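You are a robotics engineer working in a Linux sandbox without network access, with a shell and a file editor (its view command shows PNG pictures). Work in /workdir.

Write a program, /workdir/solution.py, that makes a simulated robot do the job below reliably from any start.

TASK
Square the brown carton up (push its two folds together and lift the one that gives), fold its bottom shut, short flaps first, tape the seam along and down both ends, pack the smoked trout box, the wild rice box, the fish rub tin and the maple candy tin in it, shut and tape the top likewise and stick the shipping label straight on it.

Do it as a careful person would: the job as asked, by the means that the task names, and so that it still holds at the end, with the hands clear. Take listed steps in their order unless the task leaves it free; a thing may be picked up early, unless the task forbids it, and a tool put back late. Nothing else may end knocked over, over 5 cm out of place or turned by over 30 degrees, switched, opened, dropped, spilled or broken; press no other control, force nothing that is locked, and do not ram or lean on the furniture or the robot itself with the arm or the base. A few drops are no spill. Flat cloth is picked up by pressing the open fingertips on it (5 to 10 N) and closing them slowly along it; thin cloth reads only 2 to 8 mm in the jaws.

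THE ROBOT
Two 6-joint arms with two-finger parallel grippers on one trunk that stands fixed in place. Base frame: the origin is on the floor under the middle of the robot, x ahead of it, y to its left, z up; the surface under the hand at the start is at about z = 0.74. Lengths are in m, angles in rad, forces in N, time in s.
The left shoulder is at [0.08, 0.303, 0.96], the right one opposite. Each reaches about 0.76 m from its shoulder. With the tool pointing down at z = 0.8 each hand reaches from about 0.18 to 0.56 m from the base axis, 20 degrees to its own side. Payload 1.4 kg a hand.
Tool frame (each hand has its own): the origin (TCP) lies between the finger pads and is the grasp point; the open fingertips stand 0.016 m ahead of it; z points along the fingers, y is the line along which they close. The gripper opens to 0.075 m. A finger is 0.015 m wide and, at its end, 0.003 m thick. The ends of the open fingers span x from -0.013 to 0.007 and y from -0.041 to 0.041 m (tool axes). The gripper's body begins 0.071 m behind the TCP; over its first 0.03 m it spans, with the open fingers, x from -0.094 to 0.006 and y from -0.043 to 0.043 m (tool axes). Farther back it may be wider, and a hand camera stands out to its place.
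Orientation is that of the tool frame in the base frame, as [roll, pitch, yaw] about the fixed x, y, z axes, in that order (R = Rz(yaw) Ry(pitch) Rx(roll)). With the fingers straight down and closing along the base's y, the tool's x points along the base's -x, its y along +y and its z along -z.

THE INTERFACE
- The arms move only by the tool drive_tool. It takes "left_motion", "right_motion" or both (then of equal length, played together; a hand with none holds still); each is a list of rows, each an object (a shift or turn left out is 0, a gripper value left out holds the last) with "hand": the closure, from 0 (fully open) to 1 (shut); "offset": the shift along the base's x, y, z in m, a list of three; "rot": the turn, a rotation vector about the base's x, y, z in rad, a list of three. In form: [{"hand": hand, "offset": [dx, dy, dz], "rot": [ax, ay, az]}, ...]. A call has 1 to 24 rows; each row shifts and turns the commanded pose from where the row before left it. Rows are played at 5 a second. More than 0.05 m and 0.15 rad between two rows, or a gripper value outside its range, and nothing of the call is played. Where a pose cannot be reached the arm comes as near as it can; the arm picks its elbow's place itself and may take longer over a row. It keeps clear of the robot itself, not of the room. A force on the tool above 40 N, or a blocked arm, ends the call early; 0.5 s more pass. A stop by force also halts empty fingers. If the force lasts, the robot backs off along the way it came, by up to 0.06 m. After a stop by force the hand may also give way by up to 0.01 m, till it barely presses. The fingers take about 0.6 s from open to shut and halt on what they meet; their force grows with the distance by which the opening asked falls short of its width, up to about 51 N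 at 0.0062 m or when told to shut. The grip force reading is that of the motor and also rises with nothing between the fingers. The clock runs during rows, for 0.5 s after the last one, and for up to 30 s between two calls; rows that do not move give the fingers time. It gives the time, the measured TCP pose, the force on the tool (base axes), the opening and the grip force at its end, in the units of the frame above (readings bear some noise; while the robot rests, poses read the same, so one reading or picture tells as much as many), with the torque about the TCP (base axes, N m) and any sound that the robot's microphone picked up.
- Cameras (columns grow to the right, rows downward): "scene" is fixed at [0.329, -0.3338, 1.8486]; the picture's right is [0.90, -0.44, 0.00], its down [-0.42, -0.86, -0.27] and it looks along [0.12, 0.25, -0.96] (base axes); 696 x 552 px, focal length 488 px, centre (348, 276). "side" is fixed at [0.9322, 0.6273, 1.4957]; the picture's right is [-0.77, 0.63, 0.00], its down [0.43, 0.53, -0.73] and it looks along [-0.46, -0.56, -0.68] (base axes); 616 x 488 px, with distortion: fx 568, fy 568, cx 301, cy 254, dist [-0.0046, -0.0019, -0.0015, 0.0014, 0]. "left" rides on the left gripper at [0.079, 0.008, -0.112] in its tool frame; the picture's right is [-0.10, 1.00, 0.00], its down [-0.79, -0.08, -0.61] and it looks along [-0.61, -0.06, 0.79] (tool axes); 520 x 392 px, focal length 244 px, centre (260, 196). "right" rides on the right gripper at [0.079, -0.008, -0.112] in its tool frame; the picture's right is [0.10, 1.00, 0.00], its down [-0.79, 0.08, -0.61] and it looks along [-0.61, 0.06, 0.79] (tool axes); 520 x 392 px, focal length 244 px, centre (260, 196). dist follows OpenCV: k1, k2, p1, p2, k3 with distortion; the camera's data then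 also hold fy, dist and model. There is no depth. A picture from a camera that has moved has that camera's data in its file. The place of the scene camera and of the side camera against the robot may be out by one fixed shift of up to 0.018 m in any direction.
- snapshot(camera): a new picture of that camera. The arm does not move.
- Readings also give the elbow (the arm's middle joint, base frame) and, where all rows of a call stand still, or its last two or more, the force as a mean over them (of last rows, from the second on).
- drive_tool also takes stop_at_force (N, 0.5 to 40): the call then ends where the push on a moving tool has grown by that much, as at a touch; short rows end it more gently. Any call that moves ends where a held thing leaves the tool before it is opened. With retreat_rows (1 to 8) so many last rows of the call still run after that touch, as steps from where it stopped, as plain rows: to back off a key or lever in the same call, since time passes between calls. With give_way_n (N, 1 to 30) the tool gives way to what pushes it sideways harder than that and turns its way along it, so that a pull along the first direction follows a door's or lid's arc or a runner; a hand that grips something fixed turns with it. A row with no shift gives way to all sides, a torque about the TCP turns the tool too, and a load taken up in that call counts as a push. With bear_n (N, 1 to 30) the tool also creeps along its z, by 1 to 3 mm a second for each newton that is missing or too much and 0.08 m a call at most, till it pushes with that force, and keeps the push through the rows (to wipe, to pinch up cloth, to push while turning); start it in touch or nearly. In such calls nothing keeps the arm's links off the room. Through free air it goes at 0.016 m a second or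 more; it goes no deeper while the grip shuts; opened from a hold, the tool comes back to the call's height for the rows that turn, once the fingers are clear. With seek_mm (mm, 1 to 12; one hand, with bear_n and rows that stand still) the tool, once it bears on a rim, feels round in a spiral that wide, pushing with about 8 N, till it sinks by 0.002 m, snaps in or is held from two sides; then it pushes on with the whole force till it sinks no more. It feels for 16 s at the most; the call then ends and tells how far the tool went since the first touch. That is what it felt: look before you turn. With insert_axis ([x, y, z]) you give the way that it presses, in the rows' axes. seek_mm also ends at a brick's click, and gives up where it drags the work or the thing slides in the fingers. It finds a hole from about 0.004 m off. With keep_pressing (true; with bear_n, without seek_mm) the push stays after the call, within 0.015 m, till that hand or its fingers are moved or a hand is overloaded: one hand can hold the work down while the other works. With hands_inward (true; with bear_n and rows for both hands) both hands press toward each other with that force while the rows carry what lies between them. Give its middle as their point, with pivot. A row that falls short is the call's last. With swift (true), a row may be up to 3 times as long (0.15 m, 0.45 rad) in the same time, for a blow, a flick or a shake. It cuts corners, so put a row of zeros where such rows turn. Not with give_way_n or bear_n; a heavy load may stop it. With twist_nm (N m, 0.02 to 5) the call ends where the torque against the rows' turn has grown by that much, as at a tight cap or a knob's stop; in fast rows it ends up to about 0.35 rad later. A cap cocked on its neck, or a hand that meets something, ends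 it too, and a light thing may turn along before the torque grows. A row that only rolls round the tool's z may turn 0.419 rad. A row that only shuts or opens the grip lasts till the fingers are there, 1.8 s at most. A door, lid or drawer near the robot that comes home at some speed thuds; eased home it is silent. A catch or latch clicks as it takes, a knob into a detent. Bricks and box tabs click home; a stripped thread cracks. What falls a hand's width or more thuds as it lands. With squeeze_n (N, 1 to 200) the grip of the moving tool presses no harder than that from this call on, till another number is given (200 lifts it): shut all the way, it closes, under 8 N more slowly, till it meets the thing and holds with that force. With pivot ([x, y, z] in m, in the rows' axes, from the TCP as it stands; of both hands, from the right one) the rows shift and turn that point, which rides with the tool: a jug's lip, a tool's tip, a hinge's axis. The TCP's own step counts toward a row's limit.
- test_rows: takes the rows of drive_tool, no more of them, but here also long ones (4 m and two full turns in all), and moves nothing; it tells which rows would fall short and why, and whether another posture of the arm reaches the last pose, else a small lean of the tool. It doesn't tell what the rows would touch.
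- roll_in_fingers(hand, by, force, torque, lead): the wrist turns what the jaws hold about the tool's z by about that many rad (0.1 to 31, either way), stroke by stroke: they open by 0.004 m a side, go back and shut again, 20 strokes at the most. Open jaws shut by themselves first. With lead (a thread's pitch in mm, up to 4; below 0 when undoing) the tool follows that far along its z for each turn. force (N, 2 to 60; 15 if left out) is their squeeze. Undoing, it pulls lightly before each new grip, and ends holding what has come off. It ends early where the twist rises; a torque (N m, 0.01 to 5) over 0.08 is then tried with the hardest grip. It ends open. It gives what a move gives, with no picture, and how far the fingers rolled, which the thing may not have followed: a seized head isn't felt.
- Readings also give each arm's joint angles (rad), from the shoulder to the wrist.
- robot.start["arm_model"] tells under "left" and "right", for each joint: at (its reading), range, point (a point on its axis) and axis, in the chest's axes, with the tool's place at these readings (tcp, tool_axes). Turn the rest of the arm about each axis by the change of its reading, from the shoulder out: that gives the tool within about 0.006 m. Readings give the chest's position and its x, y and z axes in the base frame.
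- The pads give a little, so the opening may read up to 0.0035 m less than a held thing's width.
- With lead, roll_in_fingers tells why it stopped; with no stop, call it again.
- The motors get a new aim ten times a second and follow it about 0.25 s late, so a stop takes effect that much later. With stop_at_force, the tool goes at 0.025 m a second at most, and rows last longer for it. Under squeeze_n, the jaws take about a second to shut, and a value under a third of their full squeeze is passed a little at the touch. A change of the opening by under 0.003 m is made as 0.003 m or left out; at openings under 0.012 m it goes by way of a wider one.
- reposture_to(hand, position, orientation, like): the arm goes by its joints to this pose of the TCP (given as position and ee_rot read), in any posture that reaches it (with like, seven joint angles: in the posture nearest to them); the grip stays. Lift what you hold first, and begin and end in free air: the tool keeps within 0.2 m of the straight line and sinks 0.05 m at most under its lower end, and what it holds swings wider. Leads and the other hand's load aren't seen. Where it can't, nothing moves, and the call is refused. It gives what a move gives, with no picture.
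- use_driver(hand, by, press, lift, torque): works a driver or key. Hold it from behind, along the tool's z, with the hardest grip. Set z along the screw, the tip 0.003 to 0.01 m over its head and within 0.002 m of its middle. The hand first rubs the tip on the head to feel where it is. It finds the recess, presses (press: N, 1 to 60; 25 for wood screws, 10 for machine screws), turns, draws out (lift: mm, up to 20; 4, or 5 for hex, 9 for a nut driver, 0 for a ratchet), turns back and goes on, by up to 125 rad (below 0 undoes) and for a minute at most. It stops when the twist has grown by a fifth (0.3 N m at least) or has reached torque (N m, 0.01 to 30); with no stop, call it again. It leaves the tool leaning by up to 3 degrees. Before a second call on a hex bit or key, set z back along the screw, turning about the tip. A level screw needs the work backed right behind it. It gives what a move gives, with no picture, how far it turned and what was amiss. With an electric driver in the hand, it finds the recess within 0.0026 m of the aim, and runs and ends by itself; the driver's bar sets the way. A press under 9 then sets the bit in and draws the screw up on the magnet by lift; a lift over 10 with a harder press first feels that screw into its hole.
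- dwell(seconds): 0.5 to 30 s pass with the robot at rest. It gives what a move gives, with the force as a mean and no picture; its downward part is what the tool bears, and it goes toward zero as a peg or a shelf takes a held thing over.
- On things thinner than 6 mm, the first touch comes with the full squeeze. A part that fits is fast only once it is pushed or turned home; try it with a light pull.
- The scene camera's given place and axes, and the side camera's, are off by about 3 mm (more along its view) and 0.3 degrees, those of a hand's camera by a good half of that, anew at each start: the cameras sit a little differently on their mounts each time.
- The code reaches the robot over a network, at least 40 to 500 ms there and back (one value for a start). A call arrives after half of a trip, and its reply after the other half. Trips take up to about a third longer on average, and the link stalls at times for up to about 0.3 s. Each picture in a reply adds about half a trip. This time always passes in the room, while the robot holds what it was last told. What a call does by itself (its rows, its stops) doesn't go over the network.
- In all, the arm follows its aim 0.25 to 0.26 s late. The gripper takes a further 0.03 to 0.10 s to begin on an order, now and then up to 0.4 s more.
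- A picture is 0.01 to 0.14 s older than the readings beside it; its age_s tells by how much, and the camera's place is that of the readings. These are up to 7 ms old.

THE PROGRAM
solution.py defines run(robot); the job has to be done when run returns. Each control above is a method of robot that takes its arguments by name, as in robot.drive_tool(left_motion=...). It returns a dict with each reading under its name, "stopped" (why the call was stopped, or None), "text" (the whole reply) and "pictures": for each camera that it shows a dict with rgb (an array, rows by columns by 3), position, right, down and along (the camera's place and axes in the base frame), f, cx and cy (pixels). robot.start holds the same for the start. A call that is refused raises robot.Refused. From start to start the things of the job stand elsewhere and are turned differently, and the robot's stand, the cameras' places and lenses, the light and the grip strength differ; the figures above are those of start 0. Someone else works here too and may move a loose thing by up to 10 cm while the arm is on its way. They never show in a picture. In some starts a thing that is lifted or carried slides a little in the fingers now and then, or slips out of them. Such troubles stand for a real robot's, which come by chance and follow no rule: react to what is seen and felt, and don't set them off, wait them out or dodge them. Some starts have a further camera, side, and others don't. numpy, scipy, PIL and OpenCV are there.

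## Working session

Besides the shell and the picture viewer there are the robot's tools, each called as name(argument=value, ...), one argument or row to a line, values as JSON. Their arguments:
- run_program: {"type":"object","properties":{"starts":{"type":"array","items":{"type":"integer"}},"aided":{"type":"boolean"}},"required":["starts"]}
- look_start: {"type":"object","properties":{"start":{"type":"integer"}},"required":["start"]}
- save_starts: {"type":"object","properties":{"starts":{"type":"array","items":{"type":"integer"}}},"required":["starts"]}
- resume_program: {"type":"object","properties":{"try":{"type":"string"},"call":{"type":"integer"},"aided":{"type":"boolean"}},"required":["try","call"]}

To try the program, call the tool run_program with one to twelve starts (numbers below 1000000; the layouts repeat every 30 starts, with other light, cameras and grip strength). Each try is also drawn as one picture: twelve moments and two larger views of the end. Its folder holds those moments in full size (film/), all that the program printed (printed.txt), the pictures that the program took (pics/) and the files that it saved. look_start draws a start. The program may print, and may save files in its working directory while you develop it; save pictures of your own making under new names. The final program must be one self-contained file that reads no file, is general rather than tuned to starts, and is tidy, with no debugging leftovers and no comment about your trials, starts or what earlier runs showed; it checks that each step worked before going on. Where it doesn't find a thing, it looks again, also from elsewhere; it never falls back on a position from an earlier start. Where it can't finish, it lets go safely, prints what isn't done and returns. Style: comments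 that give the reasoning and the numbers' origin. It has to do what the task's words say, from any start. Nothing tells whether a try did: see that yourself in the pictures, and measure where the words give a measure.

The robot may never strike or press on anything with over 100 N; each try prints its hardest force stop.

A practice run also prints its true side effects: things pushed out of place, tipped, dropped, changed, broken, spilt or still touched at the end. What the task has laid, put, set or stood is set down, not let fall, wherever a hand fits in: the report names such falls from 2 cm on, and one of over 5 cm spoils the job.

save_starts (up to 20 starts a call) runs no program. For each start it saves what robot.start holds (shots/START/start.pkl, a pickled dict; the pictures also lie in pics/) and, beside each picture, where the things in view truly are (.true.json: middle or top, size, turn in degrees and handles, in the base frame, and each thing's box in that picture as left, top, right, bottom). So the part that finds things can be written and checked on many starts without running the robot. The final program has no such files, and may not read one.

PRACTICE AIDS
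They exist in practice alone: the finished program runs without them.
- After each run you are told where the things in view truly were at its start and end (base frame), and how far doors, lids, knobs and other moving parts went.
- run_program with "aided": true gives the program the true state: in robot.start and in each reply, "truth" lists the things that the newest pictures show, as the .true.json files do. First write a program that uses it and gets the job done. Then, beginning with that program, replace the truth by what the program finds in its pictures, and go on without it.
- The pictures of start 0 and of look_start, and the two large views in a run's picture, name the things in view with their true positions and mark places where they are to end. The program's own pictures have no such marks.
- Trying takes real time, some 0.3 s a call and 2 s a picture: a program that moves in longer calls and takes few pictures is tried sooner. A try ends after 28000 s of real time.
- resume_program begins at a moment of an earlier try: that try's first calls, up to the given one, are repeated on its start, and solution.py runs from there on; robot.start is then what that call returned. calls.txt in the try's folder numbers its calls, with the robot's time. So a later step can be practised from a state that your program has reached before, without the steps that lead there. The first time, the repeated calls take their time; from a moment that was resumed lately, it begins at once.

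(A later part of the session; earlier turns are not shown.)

View /workdir/v/m.png

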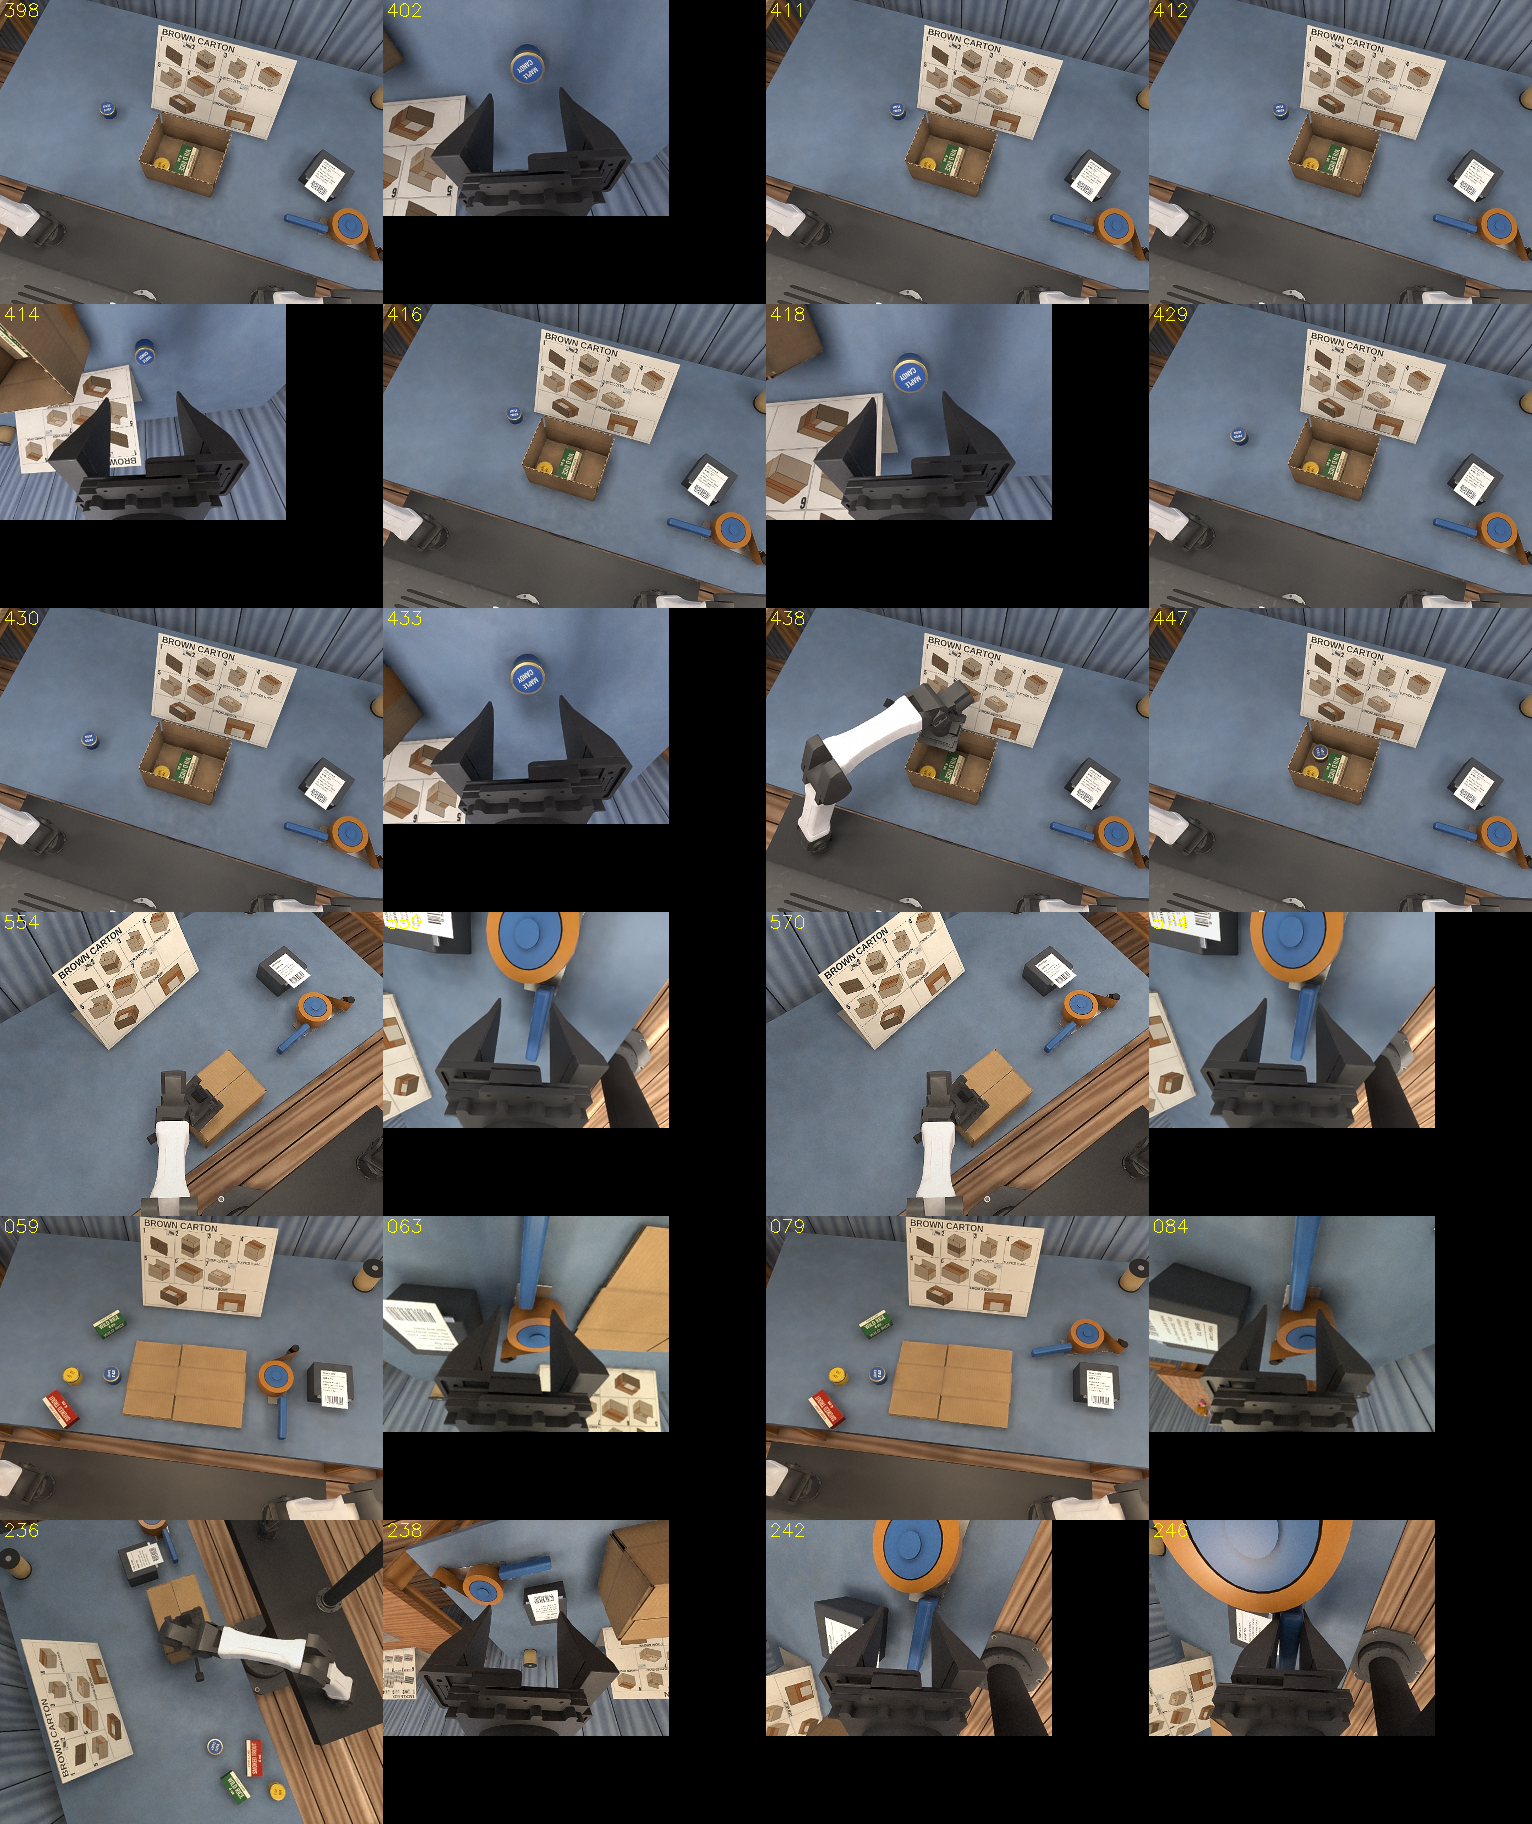

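```bash
cd /workdir; cat > seq.py <<'E'
import sys,glob,os
s=sys.argv[1]; a,b=int(sys.argv[2]),int(sys.argv[3])
L=[l.split() for l in open(f'/workdir/runs/124_start{s}/calls.txt')]
P=sorted(os.path.basename(p)[:-4] for p in glob.glob(f'/workdir/runs/124_start{s}/pics/*.png')); P=[p for p in P if not p.startswith('000')]
k=0; out=[]; t0=0; on=False
for l in L:
    t=float(l[1])
    if l[3]=='snapshot':
        n=int(P[k][:3]); on=a<=n<b
        if a<=n<=b: out.append('['+P[k]+' #'+l[0]+']')
        k+=1
    elif on: out.append('%.1f'%(t-t0))
    t0=t
print(s,' '.join(out))
E
./py seq.py 1039 380 438; ./py seq.py 1032 429 510; ./py seq.py 1034 559 582; ./py seq.py 1034 291 297;  ./py seq.py 1032 63 100; rm seq.py; cmp solution.py old/sol124.py && echo "solution.py unchanged"; grep -n -E "open\(|import " solution.py | grep -v see_open
```

```text
1039 [380_left #344] 1.8 0.9 0.8 1.5 1.6 3.6 [387_scene #351] 1.9 0.8 1.8 0.8 1.0 1.9 5.5 2.2 [396_scene #360] [397_scene #361] [398_scene #362] 4.9 0.8 0.7 [402_left #366] 1.9 0.8 0.8 1.2 0.8 1.3 1.8 3.7 [411_scene #375] [412_scene #376] 3.8 [414_left #378] 3.4 [416_scene #380] 5.1 [418_left #382] 1.9 0.7 1.5 1.8 2.5 1.1 0.8 1.0 1.8 2.6 [429_scene #393] [430_scene #394] 3.8 0.7 [433_left #397] 1.9 1.5 1.6 3.7 [438_scene #402]
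1032 [429_left #391] 1.7 3.7 [432_scene #394] [433_scene #395] 3.6 [435_left #397] 3.2 [437_scene #399] [438_scene #400] 4.9 0.9 2.0 1.1 0.9 1.6 2.0 3.3 [447_scene #409] 1.1 2.0 0.9 1.0 1.7 0.9 1.2 2.1 5.4 [457_scene #419] [458_scene #420] [459_scene #421] 3.5 1.0 0.9 [463_left #425] 2.0 1.0 1.0 1.9 1.7 3.9 [470_scene #432] 1.1 2.0 0.9 1.9 1.0 1.1 2.3 5.6 2.3 [480_scene #442] [481_scene #443] [482_scene #444] 5.3 0.9 0.9 [486_left #448] 2.0 1.8 0.9 1.3 1.9 4.4 [493_scene #455] [494_scene #456] 3.6 [496_left #458] 3.2 [498_scene #460] [499_scene #461] 6.0 1.0 0.9 [503_left #465] 2.0 1.0 0.9 1.6 1.8 2.9 [510_scene #472]
1034 [559_right #520] 1.7 0.9 1.1 2.4 1.9 0.8 1.3 1.0 5.5 3.1 [570_scene #531] 5.9 3.8 0.9 [574_right #535] 1.8 0.9 0.8 1.1 2.7 [580_right #541] 5.2 [582_right #543]
1034 [291_right #257] 1.8 1.2 2.7 [295_right #261] 5.2 [297_right #263]
1032 [063_right #49] 1.9 1.1 2.2 3.9 1.0 0.9 1.4 0.9 1.1 0.9 2.1 4.4 [079_scene #62] [080_scene #63] 5.5 0.9 0.9 [084_right #67] 1.9 0.9 0.9 1.3 2.4 1.7 0.9 1.4 0.9 1.1 2.0 4.3 [100_scene #80]
solution.py unchanged
7:import itertools
8:import math
9:import re
10:from collections import namedtuple
12:import cv2
13:import numpy as np
14:from scipy import ndimage, optimize
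```

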